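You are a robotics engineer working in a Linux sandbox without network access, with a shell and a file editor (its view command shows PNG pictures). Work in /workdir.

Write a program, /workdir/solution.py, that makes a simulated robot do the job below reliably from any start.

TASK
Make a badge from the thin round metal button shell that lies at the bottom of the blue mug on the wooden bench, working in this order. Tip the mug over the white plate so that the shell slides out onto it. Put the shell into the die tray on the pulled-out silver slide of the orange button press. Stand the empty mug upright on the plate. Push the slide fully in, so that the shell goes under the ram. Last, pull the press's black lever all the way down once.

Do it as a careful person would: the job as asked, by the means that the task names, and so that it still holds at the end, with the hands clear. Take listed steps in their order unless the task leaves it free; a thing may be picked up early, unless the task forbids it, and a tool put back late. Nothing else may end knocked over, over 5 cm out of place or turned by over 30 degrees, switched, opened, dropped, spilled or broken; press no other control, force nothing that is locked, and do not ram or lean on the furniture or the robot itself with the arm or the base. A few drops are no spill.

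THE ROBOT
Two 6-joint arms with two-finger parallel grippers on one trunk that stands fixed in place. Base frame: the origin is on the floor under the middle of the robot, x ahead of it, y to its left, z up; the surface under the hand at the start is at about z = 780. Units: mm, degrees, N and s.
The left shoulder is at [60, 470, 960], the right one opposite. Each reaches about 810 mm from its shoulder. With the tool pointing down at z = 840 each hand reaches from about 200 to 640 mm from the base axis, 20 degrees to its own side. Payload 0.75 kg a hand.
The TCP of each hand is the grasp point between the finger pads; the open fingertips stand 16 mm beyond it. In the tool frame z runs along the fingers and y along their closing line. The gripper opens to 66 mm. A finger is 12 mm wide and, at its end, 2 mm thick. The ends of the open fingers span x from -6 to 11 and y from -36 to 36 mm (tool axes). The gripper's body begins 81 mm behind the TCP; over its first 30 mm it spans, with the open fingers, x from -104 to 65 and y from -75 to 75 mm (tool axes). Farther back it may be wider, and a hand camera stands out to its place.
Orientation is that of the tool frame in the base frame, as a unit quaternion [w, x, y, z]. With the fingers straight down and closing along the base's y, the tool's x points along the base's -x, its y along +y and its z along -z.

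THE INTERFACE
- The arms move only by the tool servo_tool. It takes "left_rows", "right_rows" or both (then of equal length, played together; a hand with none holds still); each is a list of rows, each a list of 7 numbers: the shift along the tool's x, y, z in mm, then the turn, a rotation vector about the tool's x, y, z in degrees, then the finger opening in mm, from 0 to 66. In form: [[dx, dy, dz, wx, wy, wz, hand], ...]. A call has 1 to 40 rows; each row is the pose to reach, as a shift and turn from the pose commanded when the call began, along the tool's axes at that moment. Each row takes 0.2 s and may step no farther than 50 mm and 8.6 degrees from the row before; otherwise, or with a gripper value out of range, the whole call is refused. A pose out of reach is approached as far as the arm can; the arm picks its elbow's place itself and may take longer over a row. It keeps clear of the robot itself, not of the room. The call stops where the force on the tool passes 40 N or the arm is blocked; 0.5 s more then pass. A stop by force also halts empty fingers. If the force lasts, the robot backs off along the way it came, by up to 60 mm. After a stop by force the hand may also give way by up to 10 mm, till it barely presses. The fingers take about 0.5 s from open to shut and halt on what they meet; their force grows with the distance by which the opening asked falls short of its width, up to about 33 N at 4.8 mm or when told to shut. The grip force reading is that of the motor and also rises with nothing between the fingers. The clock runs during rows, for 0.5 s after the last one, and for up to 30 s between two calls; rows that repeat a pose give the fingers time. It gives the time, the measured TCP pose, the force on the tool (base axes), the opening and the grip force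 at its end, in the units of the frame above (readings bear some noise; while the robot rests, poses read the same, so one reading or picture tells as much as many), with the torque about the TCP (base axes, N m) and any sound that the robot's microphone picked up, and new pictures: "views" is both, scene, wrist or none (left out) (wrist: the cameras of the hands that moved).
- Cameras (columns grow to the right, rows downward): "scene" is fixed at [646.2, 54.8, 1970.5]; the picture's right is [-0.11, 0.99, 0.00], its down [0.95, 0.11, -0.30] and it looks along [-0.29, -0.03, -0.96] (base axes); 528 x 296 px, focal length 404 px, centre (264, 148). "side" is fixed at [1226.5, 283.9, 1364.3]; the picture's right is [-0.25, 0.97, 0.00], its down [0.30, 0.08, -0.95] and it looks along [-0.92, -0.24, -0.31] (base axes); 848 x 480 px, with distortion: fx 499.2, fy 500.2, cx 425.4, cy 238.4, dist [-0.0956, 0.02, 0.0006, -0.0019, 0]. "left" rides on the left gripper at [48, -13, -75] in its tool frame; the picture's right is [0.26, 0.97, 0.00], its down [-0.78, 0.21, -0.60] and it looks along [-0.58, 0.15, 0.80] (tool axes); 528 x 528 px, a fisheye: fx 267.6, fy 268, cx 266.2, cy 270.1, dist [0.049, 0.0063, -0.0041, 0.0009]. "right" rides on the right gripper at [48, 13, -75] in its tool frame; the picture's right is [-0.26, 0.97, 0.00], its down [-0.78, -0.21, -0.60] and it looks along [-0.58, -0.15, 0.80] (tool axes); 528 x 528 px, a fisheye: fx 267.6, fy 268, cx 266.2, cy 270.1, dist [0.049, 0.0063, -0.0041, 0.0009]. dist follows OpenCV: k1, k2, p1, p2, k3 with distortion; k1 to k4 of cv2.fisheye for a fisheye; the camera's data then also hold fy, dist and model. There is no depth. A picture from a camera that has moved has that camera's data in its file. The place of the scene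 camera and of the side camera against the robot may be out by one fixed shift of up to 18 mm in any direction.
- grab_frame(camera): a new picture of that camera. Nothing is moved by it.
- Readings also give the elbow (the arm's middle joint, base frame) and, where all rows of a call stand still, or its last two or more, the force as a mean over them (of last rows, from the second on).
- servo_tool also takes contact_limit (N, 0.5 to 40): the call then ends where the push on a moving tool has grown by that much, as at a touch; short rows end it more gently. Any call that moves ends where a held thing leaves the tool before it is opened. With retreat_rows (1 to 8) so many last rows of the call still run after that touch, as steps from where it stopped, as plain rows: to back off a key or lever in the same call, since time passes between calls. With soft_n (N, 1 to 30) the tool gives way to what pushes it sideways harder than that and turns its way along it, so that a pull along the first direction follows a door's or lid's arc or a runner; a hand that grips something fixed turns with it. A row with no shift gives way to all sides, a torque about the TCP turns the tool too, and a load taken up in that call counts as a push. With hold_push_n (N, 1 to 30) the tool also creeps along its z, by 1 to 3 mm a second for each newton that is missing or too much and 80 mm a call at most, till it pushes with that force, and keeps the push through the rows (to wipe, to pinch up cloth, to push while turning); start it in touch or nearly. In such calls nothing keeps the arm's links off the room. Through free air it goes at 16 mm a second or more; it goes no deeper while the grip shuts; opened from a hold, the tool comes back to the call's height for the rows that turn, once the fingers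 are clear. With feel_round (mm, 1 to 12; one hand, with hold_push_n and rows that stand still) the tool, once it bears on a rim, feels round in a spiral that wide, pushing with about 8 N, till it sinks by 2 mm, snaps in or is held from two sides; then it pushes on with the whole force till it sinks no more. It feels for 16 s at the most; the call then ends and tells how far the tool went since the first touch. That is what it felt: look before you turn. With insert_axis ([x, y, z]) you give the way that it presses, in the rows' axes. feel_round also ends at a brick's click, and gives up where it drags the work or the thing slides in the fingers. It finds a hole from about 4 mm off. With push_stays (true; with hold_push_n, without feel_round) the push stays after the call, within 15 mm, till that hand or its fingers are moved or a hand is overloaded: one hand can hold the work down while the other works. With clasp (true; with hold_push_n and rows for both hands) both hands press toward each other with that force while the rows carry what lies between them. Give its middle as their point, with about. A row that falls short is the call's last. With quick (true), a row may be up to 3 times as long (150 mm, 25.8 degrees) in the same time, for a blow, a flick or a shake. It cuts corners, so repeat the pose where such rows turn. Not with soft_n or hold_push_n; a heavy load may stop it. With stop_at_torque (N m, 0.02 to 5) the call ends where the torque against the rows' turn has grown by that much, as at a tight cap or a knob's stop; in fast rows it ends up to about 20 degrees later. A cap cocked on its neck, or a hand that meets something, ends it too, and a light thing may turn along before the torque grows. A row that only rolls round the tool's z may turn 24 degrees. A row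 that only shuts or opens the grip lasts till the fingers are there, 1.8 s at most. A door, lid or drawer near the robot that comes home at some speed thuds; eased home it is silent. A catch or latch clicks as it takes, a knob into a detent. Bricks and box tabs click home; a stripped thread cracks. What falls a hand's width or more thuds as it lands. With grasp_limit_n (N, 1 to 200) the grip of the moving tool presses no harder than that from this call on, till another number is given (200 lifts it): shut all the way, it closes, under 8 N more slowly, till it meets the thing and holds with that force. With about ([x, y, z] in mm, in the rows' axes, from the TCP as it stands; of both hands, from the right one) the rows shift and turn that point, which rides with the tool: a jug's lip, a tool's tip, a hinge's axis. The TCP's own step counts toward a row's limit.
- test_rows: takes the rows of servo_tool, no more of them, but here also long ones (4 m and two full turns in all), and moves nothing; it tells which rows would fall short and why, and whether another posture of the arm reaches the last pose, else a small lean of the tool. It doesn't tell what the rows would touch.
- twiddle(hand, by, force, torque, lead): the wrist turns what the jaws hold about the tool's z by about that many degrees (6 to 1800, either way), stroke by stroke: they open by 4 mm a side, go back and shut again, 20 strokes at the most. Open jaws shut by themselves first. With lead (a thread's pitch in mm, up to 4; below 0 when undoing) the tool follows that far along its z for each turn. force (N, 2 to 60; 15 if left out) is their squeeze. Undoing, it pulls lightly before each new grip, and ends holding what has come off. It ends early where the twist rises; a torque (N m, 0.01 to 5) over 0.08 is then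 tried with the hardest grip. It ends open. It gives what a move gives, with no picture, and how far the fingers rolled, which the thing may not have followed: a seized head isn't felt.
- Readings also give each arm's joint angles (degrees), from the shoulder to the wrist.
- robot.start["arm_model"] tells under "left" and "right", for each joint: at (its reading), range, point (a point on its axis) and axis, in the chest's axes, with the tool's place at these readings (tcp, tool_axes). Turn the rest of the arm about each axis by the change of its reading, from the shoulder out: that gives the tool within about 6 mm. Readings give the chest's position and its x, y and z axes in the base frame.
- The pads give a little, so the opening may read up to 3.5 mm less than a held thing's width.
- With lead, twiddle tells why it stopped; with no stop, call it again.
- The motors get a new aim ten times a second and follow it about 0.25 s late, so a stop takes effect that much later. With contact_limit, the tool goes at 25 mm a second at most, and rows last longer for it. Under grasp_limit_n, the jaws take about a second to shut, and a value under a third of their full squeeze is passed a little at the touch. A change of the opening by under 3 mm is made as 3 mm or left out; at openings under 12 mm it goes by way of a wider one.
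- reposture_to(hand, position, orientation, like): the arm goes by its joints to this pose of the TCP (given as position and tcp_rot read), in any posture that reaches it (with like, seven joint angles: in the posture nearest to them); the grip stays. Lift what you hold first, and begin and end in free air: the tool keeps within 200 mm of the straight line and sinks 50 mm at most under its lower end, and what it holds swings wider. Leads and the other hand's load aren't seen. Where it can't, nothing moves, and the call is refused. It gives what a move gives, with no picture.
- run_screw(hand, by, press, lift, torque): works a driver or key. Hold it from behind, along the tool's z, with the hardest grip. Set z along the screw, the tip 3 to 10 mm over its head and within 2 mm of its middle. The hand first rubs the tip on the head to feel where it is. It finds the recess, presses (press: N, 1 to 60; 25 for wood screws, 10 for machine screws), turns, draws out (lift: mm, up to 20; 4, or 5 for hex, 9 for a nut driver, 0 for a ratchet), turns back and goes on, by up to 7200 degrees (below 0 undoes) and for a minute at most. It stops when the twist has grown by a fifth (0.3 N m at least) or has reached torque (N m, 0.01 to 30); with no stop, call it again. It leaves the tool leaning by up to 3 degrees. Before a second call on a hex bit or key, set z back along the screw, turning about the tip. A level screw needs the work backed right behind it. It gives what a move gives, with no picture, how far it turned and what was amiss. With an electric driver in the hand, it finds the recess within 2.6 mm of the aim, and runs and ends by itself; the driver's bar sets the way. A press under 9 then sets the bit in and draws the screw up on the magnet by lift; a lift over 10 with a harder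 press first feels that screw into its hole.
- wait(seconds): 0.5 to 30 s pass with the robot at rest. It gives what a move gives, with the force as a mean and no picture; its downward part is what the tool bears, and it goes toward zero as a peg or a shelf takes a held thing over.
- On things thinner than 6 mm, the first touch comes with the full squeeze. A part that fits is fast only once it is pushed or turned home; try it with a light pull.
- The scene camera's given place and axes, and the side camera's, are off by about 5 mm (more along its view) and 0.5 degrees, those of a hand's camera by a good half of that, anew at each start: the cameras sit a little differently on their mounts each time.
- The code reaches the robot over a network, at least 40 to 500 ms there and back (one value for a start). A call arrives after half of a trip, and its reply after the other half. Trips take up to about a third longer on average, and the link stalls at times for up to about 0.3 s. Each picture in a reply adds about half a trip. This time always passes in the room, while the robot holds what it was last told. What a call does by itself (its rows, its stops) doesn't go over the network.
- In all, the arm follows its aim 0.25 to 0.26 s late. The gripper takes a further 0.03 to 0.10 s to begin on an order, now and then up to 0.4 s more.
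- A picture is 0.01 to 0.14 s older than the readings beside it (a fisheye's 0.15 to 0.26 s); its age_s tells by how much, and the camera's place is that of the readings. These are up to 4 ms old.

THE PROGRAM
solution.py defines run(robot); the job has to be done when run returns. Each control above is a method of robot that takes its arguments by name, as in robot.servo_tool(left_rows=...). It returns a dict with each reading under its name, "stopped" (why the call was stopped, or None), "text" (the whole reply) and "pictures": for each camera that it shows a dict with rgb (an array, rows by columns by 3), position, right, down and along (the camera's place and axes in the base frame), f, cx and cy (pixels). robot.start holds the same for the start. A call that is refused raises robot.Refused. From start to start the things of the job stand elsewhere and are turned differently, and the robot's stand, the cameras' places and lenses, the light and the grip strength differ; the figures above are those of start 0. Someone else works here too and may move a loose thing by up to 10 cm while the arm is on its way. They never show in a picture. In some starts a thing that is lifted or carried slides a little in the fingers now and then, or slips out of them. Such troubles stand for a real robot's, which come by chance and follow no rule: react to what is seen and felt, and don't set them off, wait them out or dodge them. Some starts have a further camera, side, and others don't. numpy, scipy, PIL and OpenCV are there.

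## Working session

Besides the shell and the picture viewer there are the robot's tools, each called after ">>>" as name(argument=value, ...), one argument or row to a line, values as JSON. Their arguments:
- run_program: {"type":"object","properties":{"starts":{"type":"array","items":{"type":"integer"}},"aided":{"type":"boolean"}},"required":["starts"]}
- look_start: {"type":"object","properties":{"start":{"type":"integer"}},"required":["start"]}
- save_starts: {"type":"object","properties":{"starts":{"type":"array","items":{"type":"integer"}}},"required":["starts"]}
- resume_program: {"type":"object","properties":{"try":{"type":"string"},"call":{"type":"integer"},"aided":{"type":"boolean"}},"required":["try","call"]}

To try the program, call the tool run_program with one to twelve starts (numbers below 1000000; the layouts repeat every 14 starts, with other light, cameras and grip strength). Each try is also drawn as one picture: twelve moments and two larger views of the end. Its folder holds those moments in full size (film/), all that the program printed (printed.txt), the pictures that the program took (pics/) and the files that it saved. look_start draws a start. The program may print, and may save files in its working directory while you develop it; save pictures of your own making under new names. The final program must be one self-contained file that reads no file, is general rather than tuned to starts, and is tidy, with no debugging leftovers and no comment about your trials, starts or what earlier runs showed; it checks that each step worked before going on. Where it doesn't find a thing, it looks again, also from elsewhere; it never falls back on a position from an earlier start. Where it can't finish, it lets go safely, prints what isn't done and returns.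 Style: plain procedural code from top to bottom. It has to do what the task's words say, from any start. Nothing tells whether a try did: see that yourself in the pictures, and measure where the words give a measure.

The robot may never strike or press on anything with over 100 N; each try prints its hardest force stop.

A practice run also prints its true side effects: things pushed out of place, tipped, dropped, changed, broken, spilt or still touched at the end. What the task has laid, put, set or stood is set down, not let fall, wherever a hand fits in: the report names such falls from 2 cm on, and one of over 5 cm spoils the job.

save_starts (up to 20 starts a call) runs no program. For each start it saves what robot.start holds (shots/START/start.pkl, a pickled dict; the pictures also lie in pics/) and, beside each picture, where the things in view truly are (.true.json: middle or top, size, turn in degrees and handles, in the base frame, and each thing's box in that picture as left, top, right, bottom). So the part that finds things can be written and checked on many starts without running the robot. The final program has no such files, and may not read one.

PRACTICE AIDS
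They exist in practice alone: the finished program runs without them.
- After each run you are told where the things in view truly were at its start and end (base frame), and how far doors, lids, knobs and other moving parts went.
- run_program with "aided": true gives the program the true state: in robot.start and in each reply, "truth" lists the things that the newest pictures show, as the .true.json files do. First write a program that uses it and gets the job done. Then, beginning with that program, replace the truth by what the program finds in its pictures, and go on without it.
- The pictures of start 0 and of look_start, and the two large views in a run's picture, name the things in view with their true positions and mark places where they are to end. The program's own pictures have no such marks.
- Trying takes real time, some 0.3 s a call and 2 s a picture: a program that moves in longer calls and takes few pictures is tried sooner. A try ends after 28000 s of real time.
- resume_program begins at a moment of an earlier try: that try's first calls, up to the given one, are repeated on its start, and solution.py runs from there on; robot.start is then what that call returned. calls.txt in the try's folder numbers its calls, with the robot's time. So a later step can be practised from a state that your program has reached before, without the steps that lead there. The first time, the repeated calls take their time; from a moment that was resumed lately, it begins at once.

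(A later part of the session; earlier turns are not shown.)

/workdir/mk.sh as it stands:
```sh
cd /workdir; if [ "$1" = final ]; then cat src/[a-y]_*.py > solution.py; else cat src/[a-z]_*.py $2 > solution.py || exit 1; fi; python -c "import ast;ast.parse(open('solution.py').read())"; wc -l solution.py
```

>>> run_program(
  starts=[81234,92345,103456,114567,125678,136789,147891,158902,169012,170125,181237,192345],
)

```text
start 81234: the program ran to its end; ended at 269 s after 124 calls; force stops 1, the hardest at 40 N; side effects: none; picture: runs/025_start81234/film.png
truly, at the start (base frame, mm): mug middle [470.0, 248.0, 827.0], turned 90.0 degrees; dinner plate middle [437.0, -31.0, 792.0], turned -93.0 degrees; button shell middle [470.0, 230.0, 790.0], turned 90.0 degrees; button press die slide inside top [550.0, -250.0, 807.0], turned -90.0 degrees; button press die slide middle [541.0, -250.0, 808.0], slid to 100.0 (shut 0.0, open 100.0); button press lever middle [632.0, -250.0, 1065.0], turned to -0.0 degrees (shut 0.0, open 48.0)
truly, at the end (base frame, mm): mug middle [443.0, -10.0, 834.0], turned 66.0 degrees; dinner plate middle [437.0, -31.0, 792.0], turned -93.0 degrees; button shell middle [652.0, -249.0, 810.0], turned 174.0 degrees; button press die slide inside top [650.0, -250.0, 807.0], turned -90.0 degrees; button press die slide middle [641.0, -250.0, 808.0], slid to 0.1 (shut 0.0, open 100.0); button press lever middle [632.0, -250.0, 1065.0], turned to -0.0 degrees (shut 0.0, open 48.0); pencil middle [611.0, 214.0, 783.0], turned -52.0 degrees; pencil middle [643.0, 214.0, 783.0], turned 89.0 degrees; button press ram middle [650.0, -250.0, 874.0], slid to 0.0 (shut 0.0, open 35.0); pencil middle [682.0, 214.0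, 783.0], turned 95.0 degrees; cupboard key middle [630.0, 357.0, 782.0], turned 180.0 degrees; button press middle [625.0, -250.0, 875.0], turned -90.0 degrees; pencil middle [713.0, 214.0, 783.0], turned 82.0 degrees; pocket calculator middle [660.0, 440.0, 785.0], turned -86.0 degrees; block eraser middle [620.0, -420.0, 785.0], turned 100.0 degrees
truly, parts that move: button press die slide slides from 0 (shut) to 100 (open) mm: 100 at the start, -0 to 100 on the way, 0.1 at the end; button press lever turns from 0 (shut) to 48 (open) degrees: -0 at the start, -0 to 43.9 on the way, -0 at the end; button press ram slides from 0 (shut) to 35 (open) mm: 0 at the start, 0 to 30.5 on the way, 0 at the end; label printer power button slides from 0 (shut) to 3 (open) mm: -0 at the start, -0 to -0 on the way, -0 at the end; electric pencil sharpener shavings drawer slides from 0 (shut) to 55 (open) mm: 0 at the start, 0 to 0 on the way, 0 at the end
The badge is pressed.

start 92345: the program ran to its end; ended at 209 s after 119 calls; force stops 1, the hardest at 40 N; side effects: none; picture: runs/025_start92345/film.png
truly, at the start (base frame, mm): mug middle [520.0, 248.0, 827.0], turned 90.0 degrees; dinner plate middle [480.0, 9.0, 792.0], turned 93.0 degrees; button shell middle [520.0, 230.0, 790.0], turned 90.0 degrees; button press die slide inside top [600.0, -250.0, 807.0], turned -90.0 degrees; button press die slide middle [591.0, -250.0, 808.0], slid to 100.0 (shut 0.0, open 100.0); button press lever middle [682.0, -250.0, 1065.0], turned to -0.0 degrees (shut 0.0, open 48.0)
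truly, at the end (base frame, mm): mug middle [481.0, 22.0, 834.0], turned 54.0 degrees; dinner plate middle [480.0, 9.0, 792.0], turned 93.0 degrees; button shell middle [702.0, -248.0, 810.0], turned -108.0 degrees; button press die slide inside top [700.0, -250.0, 807.0], turned -90.0 degrees; button press die slide middle [691.0, -250.0, 808.0], slid to 0.0 (shut 0.0, open 100.0); button press lever middle [682.0, -250.0, 1065.0], turned to -0.0 degrees (shut 0.0, open 48.0); pencil middle [661.0, 214.0, 783.0], turned -52.0 degrees; button press ram middle [700.0, -250.0, 874.0], slid to 0.0 (shut 0.0, open 35.0); pencil middle [693.0, 214.0, 783.0], turned 89.0 degrees; cupboard key middle [680.0, 357.0, 782.0], turned 180.0 degrees; button press middle [675.0, -250.0, 875.0], turned -90.0 degrees; pencil middle [732.0, 214.0, 783.0], turned 95.0 degrees; pencil middle [763.0, 214.0, 783.0], turned 82.0 degrees; pocket calculator middle [710.0, 440.0, 785.0], turned -86.0 degrees; block eraser middle [670.0, -420.0, 785.0], turned 100.0 degrees
truly, parts that move: button press die slide slides from 0 (shut) to 100 (open) mm: 100 at the start, -0 to 100 on the way, 0 at the end; button press lever turns from 0 (shut) to 48 (open) degrees: -0 at the start, -0 to 43.9 on the way, -0 at the end; button press ram slides from 0 (shut) to 35 (open) mm: 0 at the start, 0 to 30.4 on the way, 0 at the end; label printer power button slides from 0 (shut) to 3 (open) mm: -0 at the start, -0 to -0 on the way, -0 at the end; electric pencil sharpener shavings drawer slides from 0 (shut) to 55 (open) mm: 0 at the start, 0 to 0 on the way, 0 at the end
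The badge is pressed.

start 103456: the program ran to its end; ended at 214 s after 121 calls; force stops 1, the hardest at 40 N; side effects: none; picture: runs/025_start103456/film.png
truly, at the start (base frame, mm): mug middle [570.0, 248.0, 827.0], turned 90.0 degrees; dinner plate middle [543.0, -7.0, 792.0], turned -97.0 degrees; button shell middle [570.0, 230.0, 790.0], turned 90.0 degrees; button press die slide inside top [650.0, -250.0, 807.0], turned -90.0 degrees; button press die slide middle [641.0, -250.0, 808.0], slid to 100.0 (shut 0.0, open 100.0); button press lever middle [732.0, -250.0, 1065.0], turned to -0.0 degrees (shut 0.0, open 48.0)
truly, at the end (base frame, mm): mug middle [551.0, 11.0, 834.0], turned 84.0 degrees; dinner plate middle [543.0, -7.0, 792.0], turned -97.0 degrees; button shell middle [752.0, -249.0, 810.0], turned -154.0 degrees; button press die slide inside top [750.0, -250.0, 807.0], turned -90.0 degrees; button press die slide middle [741.0, -250.0, 808.0], slid to 0.0 (shut 0.0, open 100.0); button press lever middle [732.0, -250.0, 1065.0], turned to -0.0 degrees (shut 0.0, open 48.0); pencil middle [711.0, 214.0, 783.0], turned -52.0 degrees; button press ram middle [750.0, -250.0, 874.0], slid to 0.0 (shut 0.0, open 35.0); pencil middle [743.0, 214.0, 783.0], turned 89.0 degrees; button press middle [725.0, -250.0, 875.0], turned -90.0 degrees; cupboard key middle [730.0, 357.0, 782.0], turned 180.0 degrees; pencil middle [782.0, 214.0, 783.0], turned 95.0 degrees; pencil middle [813.0, 214.0, 783.0], turned 82.0 degrees; pocket calculator middle [760.0, 440.0, 785.0], turned -86.0 degrees; block eraser middle [720.0, -420.0, 785.0], turned 100.0 degrees
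truly, parts that move: button press die slide slides from 0 (shut) to 100 (open) mm: 100 at the start, -0 to 100 on the way, 0 at the end; button press lever turns from 0 (shut) to 48 (open) degrees: -0 at the start, -0 to 43.9 on the way, -0 at the end; button press ram slides from 0 (shut) to 35 (open) mm: 0 at the start, 0 to 30.5 on the way, 0 at the end; label printer power button slides from 0 (shut) to 3 (open) mm: -0 at the start, -0 to -0 on the way, -0 at the end; electric pencil sharpener shavings drawer slides from 0 (shut) to 55 (open) mm: 0 at the start, 0 to 0 on the way, 0 at the end
The badge is pressed.

start 114567: the program ran to its end; ended at 245 s after 117 calls; force stops 1, the hardest at 40 N; side effects: none; picture: runs/025_start114567/film.png
truly, at the start (base frame, mm): mug middle [470.0, 248.0, 827.0], turned 90.0 degrees; dinner plate middle [430.0, -12.0, 792.0], turned -84.0 degrees; button shell middle [470.0, 230.0, 790.0], turned 90.0 degrees; button press die slide inside top [550.0, -250.0, 807.0], turned -90.0 degrees; button press die slide middle [541.0, -250.0, 808.0], slid to 100.0 (shut 0.0, open 100.0); button press lever middle [632.0, -250.0, 1065.0], turned to -0.0 degrees (shut 0.0, open 48.0)
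truly, at the end (base frame, mm): mug middle [432.0, 6.0, 834.0], turned 76.0 degrees; dinner plate middle [430.0, -12.0, 792.0], turned -84.0 degrees; button shell middle [652.0, -247.0, 810.0], turned -78.0 degrees; button press die slide inside top [650.0, -250.0, 807.0], turned -90.0 degrees; button press die slide middle [641.0, -250.0, 808.0], slid to 0.0 (shut 0.0, open 100.0); button press lever middle [632.0, -250.0, 1065.0], turned to -0.0 degrees (shut 0.0, open 48.0); pencil middle [611.0, 214.0, 783.0], turned -52.0 degrees; button press ram middle [650.0, -250.0, 874.0], slid to 0.0 (shut 0.0, open 35.0); pencil middle [643.0, 214.0, 783.0], turned 89.0 degrees; button press middle [625.0, -250.0, 875.0], turned -90.0 degrees; cupboard key middle [630.0, 357.0, 782.0], turned 180.0 degrees; pencil middle [682.0, 214.0, 783.0], turned 95.0 degrees; pencil middle [713.0, 214.0, 783.0], turned 82.0 degrees; block eraser middle [620.0, -420.0, 785.0], turned 100.0 degrees; pocket calculator middle [660.0, 440.0, 785.0], turned -86.0 degrees
truly, parts that move: button press die slide slides from 0 (shut) to 100 (open) mm: 100 at the start, -0 to 100 on the way, 0 at the end; button press lever turns from 0 (shut) to 48 (open) degrees: -0 at the start, -0 to 43.9 on the way, -0 at the end; button press ram slides from 0 (shut) to 35 (open) mm: 0 at the start, 0 to 30.4 on the way, 0 at the end; label printer power button slides from 0 (shut) to 3 (open) mm: -0 at the start, -0 to -0 on the way, -0 at the end; electric pencil sharpener shavings drawer slides from 0 (shut) to 55 (open) mm: 0 at the start, 0 to 0 on the way, 0 at the end
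The badge is pressed.

start 125678: the program ran to its end; ended at 205 s after 114 calls; force stops 1, the hardest at 40 N; side effects: none; picture: runs/025_start125678/film.png
truly, at the start (base frame, mm): mug middle [470.0, 248.0, 827.0], turned 90.0 degrees; dinner plate middle [422.0, 12.0, 792.0], turned -3.0 degrees; button shell middle [470.0, 230.0, 790.0], turned 90.0 degrees; button press die slide inside top [550.0, -250.0, 807.0], turned -90.0 degrees; button press die slide middle [541.0, -250.0, 808.0], slid to 100.0 (shut 0.0, open 100.0); button press lever middle [632.0, -250.0, 1065.0], turned to -0.0 degrees (shut 0.0, open 48.0)
truly, at the end (base frame, mm): mug middle [417.0, 31.0, 834.0], turned 63.0 degrees; dinner plate middle [423.0, 12.0, 792.0], turned -3.0 degrees; button shell middle [654.0, -249.0, 810.0], turned 170.0 degrees; button press die slide inside top [650.0, -250.0, 807.0], turned -90.0 degrees; button press die slide middle [641.0, -250.0, 808.0], slid to 0.0 (shut 0.0, open 100.0); button press lever middle [632.0, -250.0, 1065.0], turned to -0.0 degrees (shut 0.0, open 48.0); pencil middle [611.0, 214.0, 783.0], turned -52.0 degrees; button press ram middle [650.0, -250.0, 874.0], slid to 0.0 (shut 0.0, open 35.0); pencil middle [643.0, 214.0, 783.0], turned 89.0 degrees; cupboard key middle [630.0, 357.0, 782.0], turned 180.0 degrees; button press middle [625.0, -250.0, 875.0], turned -90.0 degrees; pencil middle [682.0, 214.0, 783.0], turned 95.0 degrees; pencil middle [713.0, 214.0, 783.0], turned 82.0 degrees; pocket calculator middle [660.0, 440.0, 785.0], turned -86.0 degrees; block eraser middle [620.0, -420.0, 785.0], turned 100.0 degrees
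truly, parts that move: button press die slide slides from 0 (shut) to 100 (open) mm: 100 at the start, -0 to 100 on the way, 0 at the end; button press lever turns from 0 (shut) to 48 (open) degrees: -0 at the start, -0 to 43.9 on the way, -0 at the end; button press ram slides from 0 (shut) to 35 (open) mm: 0 at the start, 0 to 30.4 on the way, 0 at the end; label printer power button slides from 0 (shut) to 3 (open) mm: -0 at the start, -0 to -0 on the way, -0 at the end; electric pencil sharpener shavings drawer slides from 0 (shut) to 55 (open) mm: 0 at the start, 0 to 0 on the way, 0 at the end
The badge is pressed.

start 136789: the program ran to its end; ended at 209 s after 123 calls; force stops 1, the hardest at 40 N; side effects: none; picture: runs/025_start136789/film.png
truly, at the start (base frame, mm): mug middle [470.0, 248.0, 827.0], turned 90.0 degrees; dinner plate middle [424.0, 5.0, 792.0], turned 84.0 degrees; button shell middle [470.0, 230.0, 790.0], turned 90.0 degrees; button press die slide inside top [550.0, -250.0, 807.0], turned -90.0 degrees; button press die slide middle [541.0, -250.0, 808.0], slid to 100.0 (shut 0.0, open 100.0); button press lever middle [632.0, -250.0, 1065.0], turned to -0.0 degrees (shut 0.0, open 48.0)
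truly, at the end (base frame, mm): mug middle [429.0, 20.0, 834.0], turned 77.0 degrees; dinner plate middle [424.0, 6.0, 792.0], turned 84.0 degrees; button shell middle [650.0, -249.0, 810.0], turned -63.0 degrees; button press die slide inside top [650.0, -250.0, 807.0], turned -90.0 degrees; button press die slide middle [641.0, -250.0, 808.0], slid to 0.0 (shut 0.0, open 100.0); button press lever middle [632.0, -250.0, 1065.0], turned to -0.0 degrees (shut 0.0, open 48.0); pencil middle [611.0, 214.0, 783.0], turned -52.0 degrees; button press ram middle [650.0, -250.0, 874.0], slid to 0.0 (shut 0.0, open 35.0); pencil middle [643.0, 214.0, 783.0], turned 89.0 degrees; cupboard key middle [630.0, 357.0, 782.0], turned 180.0 degrees; button press middle [625.0, -250.0, 875.0], turned -90.0 degrees; pencil middle [682.0, 214.0, 783.0], turned 95.0 degrees; pencil middle [713.0, 214.0, 783.0], turned 82.0 degrees; pocket calculator middle [660.0, 440.0, 785.0], turned -86.0 degrees; block eraser middle [620.0, -420.0, 785.0], turned 100.0 degrees
truly, parts that move: button press die slide slides from 0 (shut) to 100 (open) mm: 100 at the start, -0 to 100 on the way, 0 at the end; button press lever turns from 0 (shut) to 48 (open) degrees: -0 at the start, -0 to 43.9 on the way, -0 at the end; button press ram slides from 0 (shut) to 35 (open) mm: 0 at the start, 0 to 30.4 on the way, 0 at the end; label printer power button slides from 0 (shut) to 3 (open) mm: -0 at the start, -0 to -0 on the way, -0 at the end; electric pencil sharpener shavings drawer slides from 0 (shut) to 55 (open) mm: 0 at the start, 0 to 0 on the way, 0 at the end
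The badge is pressed.

start 147891: the program ran to its end; ended at 252 s after 120 calls; force stops 1, the hardest at 40 N; side effects: none; picture: runs/025_start147891/film.png
truly, at the start (base frame, mm): mug middle [470.0, 248.0, 827.0], turned 90.0 degrees; dinner plate middle [424.0, 5.0, 792.0], turned 84.0 degrees; button shell middle [470.0, 230.0, 790.0], turned 90.0 degrees; button press die slide inside top [550.0, -250.0, 807.0], turned -90.0 degrees; button press die slide middle [541.0, -250.0, 808.0], slid to 100.0 (shut 0.0, open 100.0); button press lever middle [632.0, -250.0, 1065.0], turned to -0.0 degrees (shut 0.0, open 48.0)
truly, at the end (base frame, mm): mug middle [423.0, 18.0, 834.0], turned 70.0 degrees; dinner plate middle [424.0, 5.0, 792.0], turned 84.0 degrees; button shell middle [651.0, -249.0, 810.0], turned -146.0 degrees; button press die slide inside top [650.0, -250.0, 807.0], turned -90.0 degrees; button press die slide middle [641.0, -250.0, 808.0], slid to 0.0 (shut 0.0, open 100.0); button press lever middle [632.0, -250.0, 1065.0], turned to -0.0 degrees (shut 0.0, open 48.0); pencil middle [611.0, 214.0, 783.0], turned -52.0 degrees; button press ram middle [650.0, -250.0, 874.0], slid to 0.0 (shut 0.0, open 35.0); pencil middle [643.0, 214.0, 783.0], turned 89.0 degrees; button press middle [625.0, -250.0, 875.0], turned -90.0 degrees; cupboard key middle [630.0, 357.0, 782.0], turned 180.0 degrees; pencil middle [682.0, 214.0, 783.0], turned 95.0 degrees; pencil middle [713.0, 214.0, 783.0], turned 82.0 degrees; block eraser middle [620.0, -420.0, 785.0], turned 100.0 degrees; pocket calculator middle [660.0, 440.0, 785.0], turned -86.0 degrees
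truly, parts that move: button press die slide slides from 0 (shut) to 100 (open) mm: 100 at the start, -0 to 100 on the way, 0 at the end; button press lever turns from 0 (shut) to 48 (open) degrees: -0 at the start, -0 to 43.9 on the way, -0 at the end; button press ram slides from 0 (shut) to 35 (open) mm: 0 at the start, 0 to 30.5 on the way, 0 at the end; label printer power button slides from 0 (shut) to 3 (open) mm: -0 at the start, -0 to -0 on the way, -0 at the end; electric pencil sharpener shavings drawer slides from 0 (shut) to 55 (open) mm: 0 at the start, 0 to 0 on the way, 0 at the end
The badge is pressed.

start 158902: the program ran to its end; ended at 213 s after 120 calls; force stops 1, the hardest at 40 N; side effects: none; picture: runs/025_start158902/film.png
truly, at the start (base frame, mm): mug middle [520.0, 198.0, 827.0], turned 90.0 degrees; dinner plate middle [459.0, -63.0, 792.0], turned -82.0 degrees; button shell middle [520.0, 180.0, 790.0], turned 90.0 degrees; button press die slide inside top [600.0, -300.0, 807.0], turned -90.0 degrees; button press die slide middle [591.0, -300.0, 808.0], slid to 100.0 (shut 0.0, open 100.0); button press lever middle [682.0, -300.0, 1065.0], turned to -0.0 degrees (shut 0.0, open 48.0)
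truly, at the end (base frame, mm): mug middle [454.0, -44.0, 834.0], turned 64.0 degrees; dinner plate middle [459.0, -63.0, 792.0], turned -82.0 degrees; button shell middle [701.0, -298.0, 810.0], turned -151.0 degrees; button press die slide inside top [700.0, -300.0, 807.0], turned -90.0 degrees; button press die slide middle [691.0, -300.0, 808.0], slid to 0.0 (shut 0.0, open 100.0); button press lever middle [682.0, -300.0, 1065.0], turned to -0.0 degrees (shut 0.0, open 48.0); button press ram middle [700.0, -300.0, 874.0], slid to 0.0 (shut 0.0, open 35.0); pencil middle [661.0, 164.0, 783.0], turned -52.0 degrees; pencil middle [693.0, 164.0, 783.0], turned 89.0 degrees; button press middle [675.0, -300.0, 875.0], turned -90.0 degrees; cupboard key middle [680.0, 307.0, 782.0], turned 180.0 degrees; pencil middle [732.0, 164.0, 783.0], turned 95.0 degrees; pencil middle [763.0, 164.0, 783.0], turned 82.0 degrees; block eraser middle [670.0, -470.0, 785.0], turned 100.0 degrees
truly, parts that move: button press die slide slides from 0 (shut) to 100 (open) mm: 100 at the start, -0 to 100 on the way, 0 at the end; button press lever turns from 0 (shut) to 48 (open) degrees: -0 at the start, -0 to 43.9 on the way, -0 at the end; button press ram slides from 0 (shut) to 35 (open) mm: 0 at the start, 0 to 30.4 on the way, 0 at the end; label printer power button slides from 0 (shut) to 3 (open) mm: -0 at the start, -0 to -0 on the way, -0 at the end; electric pencil sharpener shavings drawer slides from 0 (shut) to 55 (open) mm: 0 at the start, 0 to 0 on the way, 0 at the end
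The badge is pressed.

start 169012: the program ran to its end; ended at 199 s after 112 calls; force stops 1, the hardest at 40 N; side effects: none; picture: runs/025_start169012/film.png
truly, at the start (base frame, mm): mug middle [520.0, 298.0, 827.0], turned 90.0 degrees; dinner plate middle [461.0, 37.0, 792.0], turned 177.0 degrees; button shell middle [520.0, 280.0, 790.0], turned 90.0 degrees; button press die slide inside top [600.0, -200.0, 807.0], turned -90.0 degrees; button press die slide middle [591.0, -200.0, 808.0], slid to 100.0 (shut 0.0, open 100.0); button press lever middle [682.0, -200.0, 1065.0], turned to -0.0 degrees (shut 0.0, open 48.0)
truly, at the end (base frame, mm): mug middle [460.0, 49.0, 834.0], turned 68.0 degrees; dinner plate middle [461.0, 37.0, 792.0], turned 177.0 degrees; button shell middle [701.0, -200.0, 810.0], turned -145.0 degrees; button press die slide inside top [700.0, -200.0, 807.0], turned -90.0 degrees; button press die slide middle [691.0, -200.0, 808.0], slid to 0.0 (shut 0.0, open 100.0); button press lever middle [682.0, -200.0, 1065.0], turned to -0.0 degrees (shut 0.0, open 48.0); button press ram middle [700.0, -200.0, 874.0], slid to 0.0 (shut 0.0, open 35.0); pencil middle [661.0, 264.0, 783.0], turned -52.0 degrees; button press middle [675.0, -200.0, 875.0], turned -90.0 degrees; pencil middle [693.0, 264.0, 783.0], turned 89.0 degrees; cupboard key middle [680.0, 407.0, 782.0], turned 180.0 degrees; pencil middle [732.0, 264.0, 783.0], turned 95.0 degrees; pencil middle [763.0, 264.0, 783.0], turned 82.0 degrees; block eraser middle [670.0, -370.0, 785.0], turned 100.0 degrees
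truly, parts that move: button press die slide slides from 0 (shut) to 100 (open) mm: 100 at the start, -0 to 100 on the way, 0 at the end; button press lever turns from 0 (shut) to 48 (open) degrees: -0 at the start, -0 to 43.9 on the way, -0 at the end; button press ram slides from 0 (shut) to 35 (open) mm: 0 at the start, 0 to 30.4 on the way, 0 at the end; label printer power button slides from 0 (shut) to 3 (open) mm: -0 at the start, -0 to -0 on the way, -0 at the end; electric pencil sharpener shavings drawer slides from 0 (shut) to 55 (open) mm: 0 at the start, 0 to 0 on the way, 0 at the end
The badge is pressed.

start 170125: the program ran to its end; ended at 231 s after 123 calls; force stops 1, the hardest at 40 N; side effects: none; picture: runs/025_start170125/film.png
truly, at the start (base frame, mm): mug middle [520.0, 248.0, 827.0], turned 90.0 degrees; dinner plate middle [482.0, 10.0, 792.0], turned 7.0 degrees; button shell middle [520.0, 230.0, 790.0], turned 90.0 degrees; button press die slide inside top [600.0, -250.0, 807.0], turned -90.0 degrees; button press die slide middle [591.0, -250.0, 808.0], slid to 100.0 (shut 0.0, open 100.0); button press lever middle [682.0, -250.0, 1065.0], turned to -0.0 degrees (shut 0.0, open 48.0)
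truly, at the end (base frame, mm): mug middle [495.0, 21.0, 834.0], turned 60.0 degrees; dinner plate middle [482.0, 10.0, 792.0], turned 7.0 degrees; button shell middle [702.0, -250.0, 810.0], turned -167.0 degrees; button press die slide inside top [700.0, -250.0, 807.0], turned -90.0 degrees; button press die slide middle [691.0, -250.0, 808.0], slid to 0.0 (shut 0.0, open 100.0); button press lever middle [682.0, -250.0, 1065.0], turned to -0.0 degrees (shut 0.0, open 48.0); pencil middle [661.0, 214.0, 783.0], turned -52.0 degrees; button press ram middle [700.0, -250.0, 874.0], slid to 0.0 (shut 0.0, open 35.0); pencil middle [693.0, 214.0, 783.0], turned 89.0 degrees; button press middle [675.0, -250.0, 875.0], turned -90.0 degrees; cupboard key middle [680.0, 357.0, 782.0], turned 180.0 degrees; pencil middle [732.0, 214.0, 783.0], turned 95.0 degrees; pencil middle [763.0, 214.0, 783.0], turned 82.0 degrees; pocket calculator middle [710.0, 440.0, 785.0], turned -86.0 degrees; block eraser middle [670.0, -420.0, 785.0], turned 100.0 degrees
truly, parts that move: button press die slide slides from 0 (shut) to 100 (open) mm: 100 at the start, -0 to 100 on the way, 0 at the end; button press lever turns from 0 (shut) to 48 (open) degrees: -0 at the start, -0 to 43.9 on the way, -0 at the end; button press ram slides from 0 (shut) to 35 (open) mm: 0 at the start, 0 to 30.4 on the way, 0 at the end; label printer print button slides from 0 (shut) to 3 (open) mm: -0 at the start, -0 to -0 on the way, -0 at the end; label printer power button slides from 0 (shut) to 3 (open) mm: -0 at the start, -0 to -0 on the way, -0 at the end; electric pencil sharpener shavings drawer slides from 0 (shut) to 55 (open) mm: 0 at the start, 0 to 0 on the way, 0 at the end
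The badge is pressed.

start 181237: the program ran to its end; ended at 205 s after 118 calls; force stops 1, the hardest at 40 N; side effects: none; picture: runs/025_start181237/film.png
truly, at the start (base frame, mm): mug middle [520.0, 298.0, 827.0], turned 90.0 degrees; dinner plate middle [506.0, 74.0, 792.0], turned -89.0 degrees; button shell middle [520.0, 280.0, 790.0], turned 90.0 degrees; button press die slide inside top [600.0, -200.0, 807.0], turned -90.0 degrees; button press die slide middle [591.0, -200.0, 808.0], slid to 100.0 (shut 0.0, open 100.0); button press lever middle [682.0, -200.0, 1065.0], turned to -0.0 degrees (shut 0.0, open 48.0)
truly, at the end (base frame, mm): mug middle [494.0, 95.0, 834.0], turned 46.0 degrees; dinner plate middle [506.0, 74.0, 792.0], turned -89.0 degrees; button shell middle [702.0, -198.0, 810.0], turned -112.0 degrees; button press die slide inside top [700.0, -200.0, 807.0], turned -90.0 degrees; button press die slide middle [691.0, -200.0, 808.0], slid to 0.0 (shut 0.0, open 100.0); button press lever middle [682.0, -200.0, 1065.0], turned to -0.0 degrees (shut 0.0, open 48.0); pencil middle [661.0, 264.0, 783.0], turned -52.0 degrees; pencil middle [693.0, 264.0, 783.0], turned 89.0 degrees; cupboard key middle [680.0, 407.0, 782.0], turned 180.0 degrees; button press ram middle [700.0, -200.0, 874.0], slid to 0.0 (shut 0.0, open 35.0); pencil middle [732.0, 264.0, 783.0], turned 95.0 degrees; button press middle [675.0, -200.0, 875.0], turned -90.0 degrees; pencil middle [763.0, 264.0, 783.0], turned 82.0 degrees; pocket calculator middle [710.0, 490.0, 785.0], turned -86.0 degrees; block eraser middle [670.0, -370.0, 785.0], turned 100.0 degrees
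truly, parts that move: button press die slide slides from 0 (shut) to 100 (open) mm: 100 at the start, -0 to 100 on the way, 0 at the end; button press lever turns from 0 (shut) to 48 (open) degrees: -0 at the start, -0 to 43.9 on the way, -0 at the end; button press ram slides from 0 (shut) to 35 (open) mm: 0 at the start, 0 to 30.4 on the way, 0 at the end; label printer power button slides from 0 (shut) to 3 (open) mm: -0 at the start, -0 to -0 on the way, -0 at the end
The badge is pressed.

start 192345: the program ran to its end; ended at 214 s after 120 calls; force stops 1, the hardest at 40 N; side effects: none; picture: runs/025_start192345/film.png
truly, at the start (base frame, mm): mug middle [470.0, 298.0, 827.0], turned 90.0 degrees; dinner plate middle [445.0, 57.0, 792.0], turned 5.0 degrees; button shell middle [470.0, 280.0, 790.0], turned 90.0 degrees; button press die slide inside top [550.0, -200.0, 807.0], turned -90.0 degrees; button press die slide middle [541.0, -200.0, 808.0], slid to 100.0 (shut 0.0, open 100.0); button press lever middle [632.0, -200.0, 1065.0], turned to -0.0 degrees (shut 0.0, open 48.0)
truly, at the end (base frame, mm): mug middle [444.0, 70.0, 834.0], turned 72.0 degrees; dinner plate middle [445.0, 57.0, 792.0], turned 5.0 degrees; button shell middle [652.0, -199.0, 810.0], turned -158.0 degrees; button press die slide inside top [650.0, -200.0, 807.0], turned -90.0 degrees; button press die slide middle [641.0, -200.0, 808.0], slid to 0.0 (shut 0.0, open 100.0); button press lever middle [632.0, -200.0, 1065.0], turned to -0.0 degrees (shut 0.0, open 48.0); pencil middle [611.0, 264.0, 783.0], turned -52.0 degrees; button press ram middle [650.0, -200.0, 874.0], slid to 0.0 (shut 0.0, open 35.0); pencil middle [643.0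, 264.0, 783.0], turned 89.0 degrees; cupboard key middle [630.0, 407.0, 782.0], turned 180.0 degrees; button press middle [625.0, -200.0, 875.0], turned -90.0 degrees; pencil middle [682.0, 264.0, 783.0], turned 95.0 degrees; pencil middle [713.0, 264.0, 783.0], turned 82.0 degrees; pocket calculator middle [660.0, 490.0, 785.0], turned -86.0 degrees; block eraser middle [620.0, -370.0, 785.0], turned 100.0 degrees
truly, parts that move: button press die slide slides from 0 (shut) to 100 (open) mm: 100 at the start, -0 to 100 on the way, 0 at the end; button press lever turns from 0 (shut) to 48 (open) degrees: -0 at the start, -0 to 43.9 on the way, -0 at the end; button press ram slides from 0 (shut) to 35 (open) mm: 0 at the start, 0 to 30.4 on the way, 0 at the end; label printer print button slides from 0 (shut) to 3 (open) mm: -0 at the start, -0 to -0 on the way, -0 at the end; label printer power button slides from 0 (shut) to 3 (open) mm: -0 at the start, -0 to -0 on the way, -0 at the end; electric pencil sharpener shavings drawer slides from 0 (shut) to 55 (open) mm: 0 at the start, 0 to 0 on the way, 0 at the end
The badge is pressed.
```

```bash
cd /workdir; python dev/stats.py 025; rm -rf dev/src_v5; cp -r src dev/src_v5; sh mk.sh final; grep -c "development logging" solution.py; python -c "print([(n,n%14) for n in range(700000,700014)])"
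```

```text
103456 n121 t214 up-22>-15 ['[1.9 1.3 3. ] tilt 0.9']  
114567 n117 t245 up-24>-13 ['[2.5 3. 2.9] tilt 0.9']  
125678 n114 t205 up-22>-1 ['[4.7 1.7 2.1] tilt 1.1']  
136789 n123 t209 up-26>-19 ['[0.3 1.7 2.5] tilt 1.2']  
147891 n120 t252 up-25>-10 ['[ 0.5 -0.1 3.2] tilt 1.0']  
158902 n120 t213 up-20>-8 ['[-0. 1. 4.] tilt 1.5']  
169012 n112 t199 up-26>-8 ['[1.3 0.8 2.3] tilt 1.0']  
170125 n123 t231 up-23>-19 ['[2.7 1.3 2.6] tilt 0.6']  
181237 n118 t205 up-25>-1 ['[1.8 2. 2.6] tilt 0.5']  
192345 n120 t214 up-23>-7 ['[1.3 0.8 2.5] tilt 0.7']  
81234 n124 t269 up-23>-5 ['[1.7 1. 2.6] tilt 0.7']  
92345 n119 t209 up-23>-10 ['[2.5 2.5 2.8] tilt 1.2']  
1216 solution.py
0
[(700000, 0), (700001, 1), (700002, 2), (700003, 3), (700004, 4), (700005, 5), (700006, 6), (700007, 7), (700008, 8), (700009, 9), (700010, 10), (700011, 11), (700012, 12), (700013, 13)]
```

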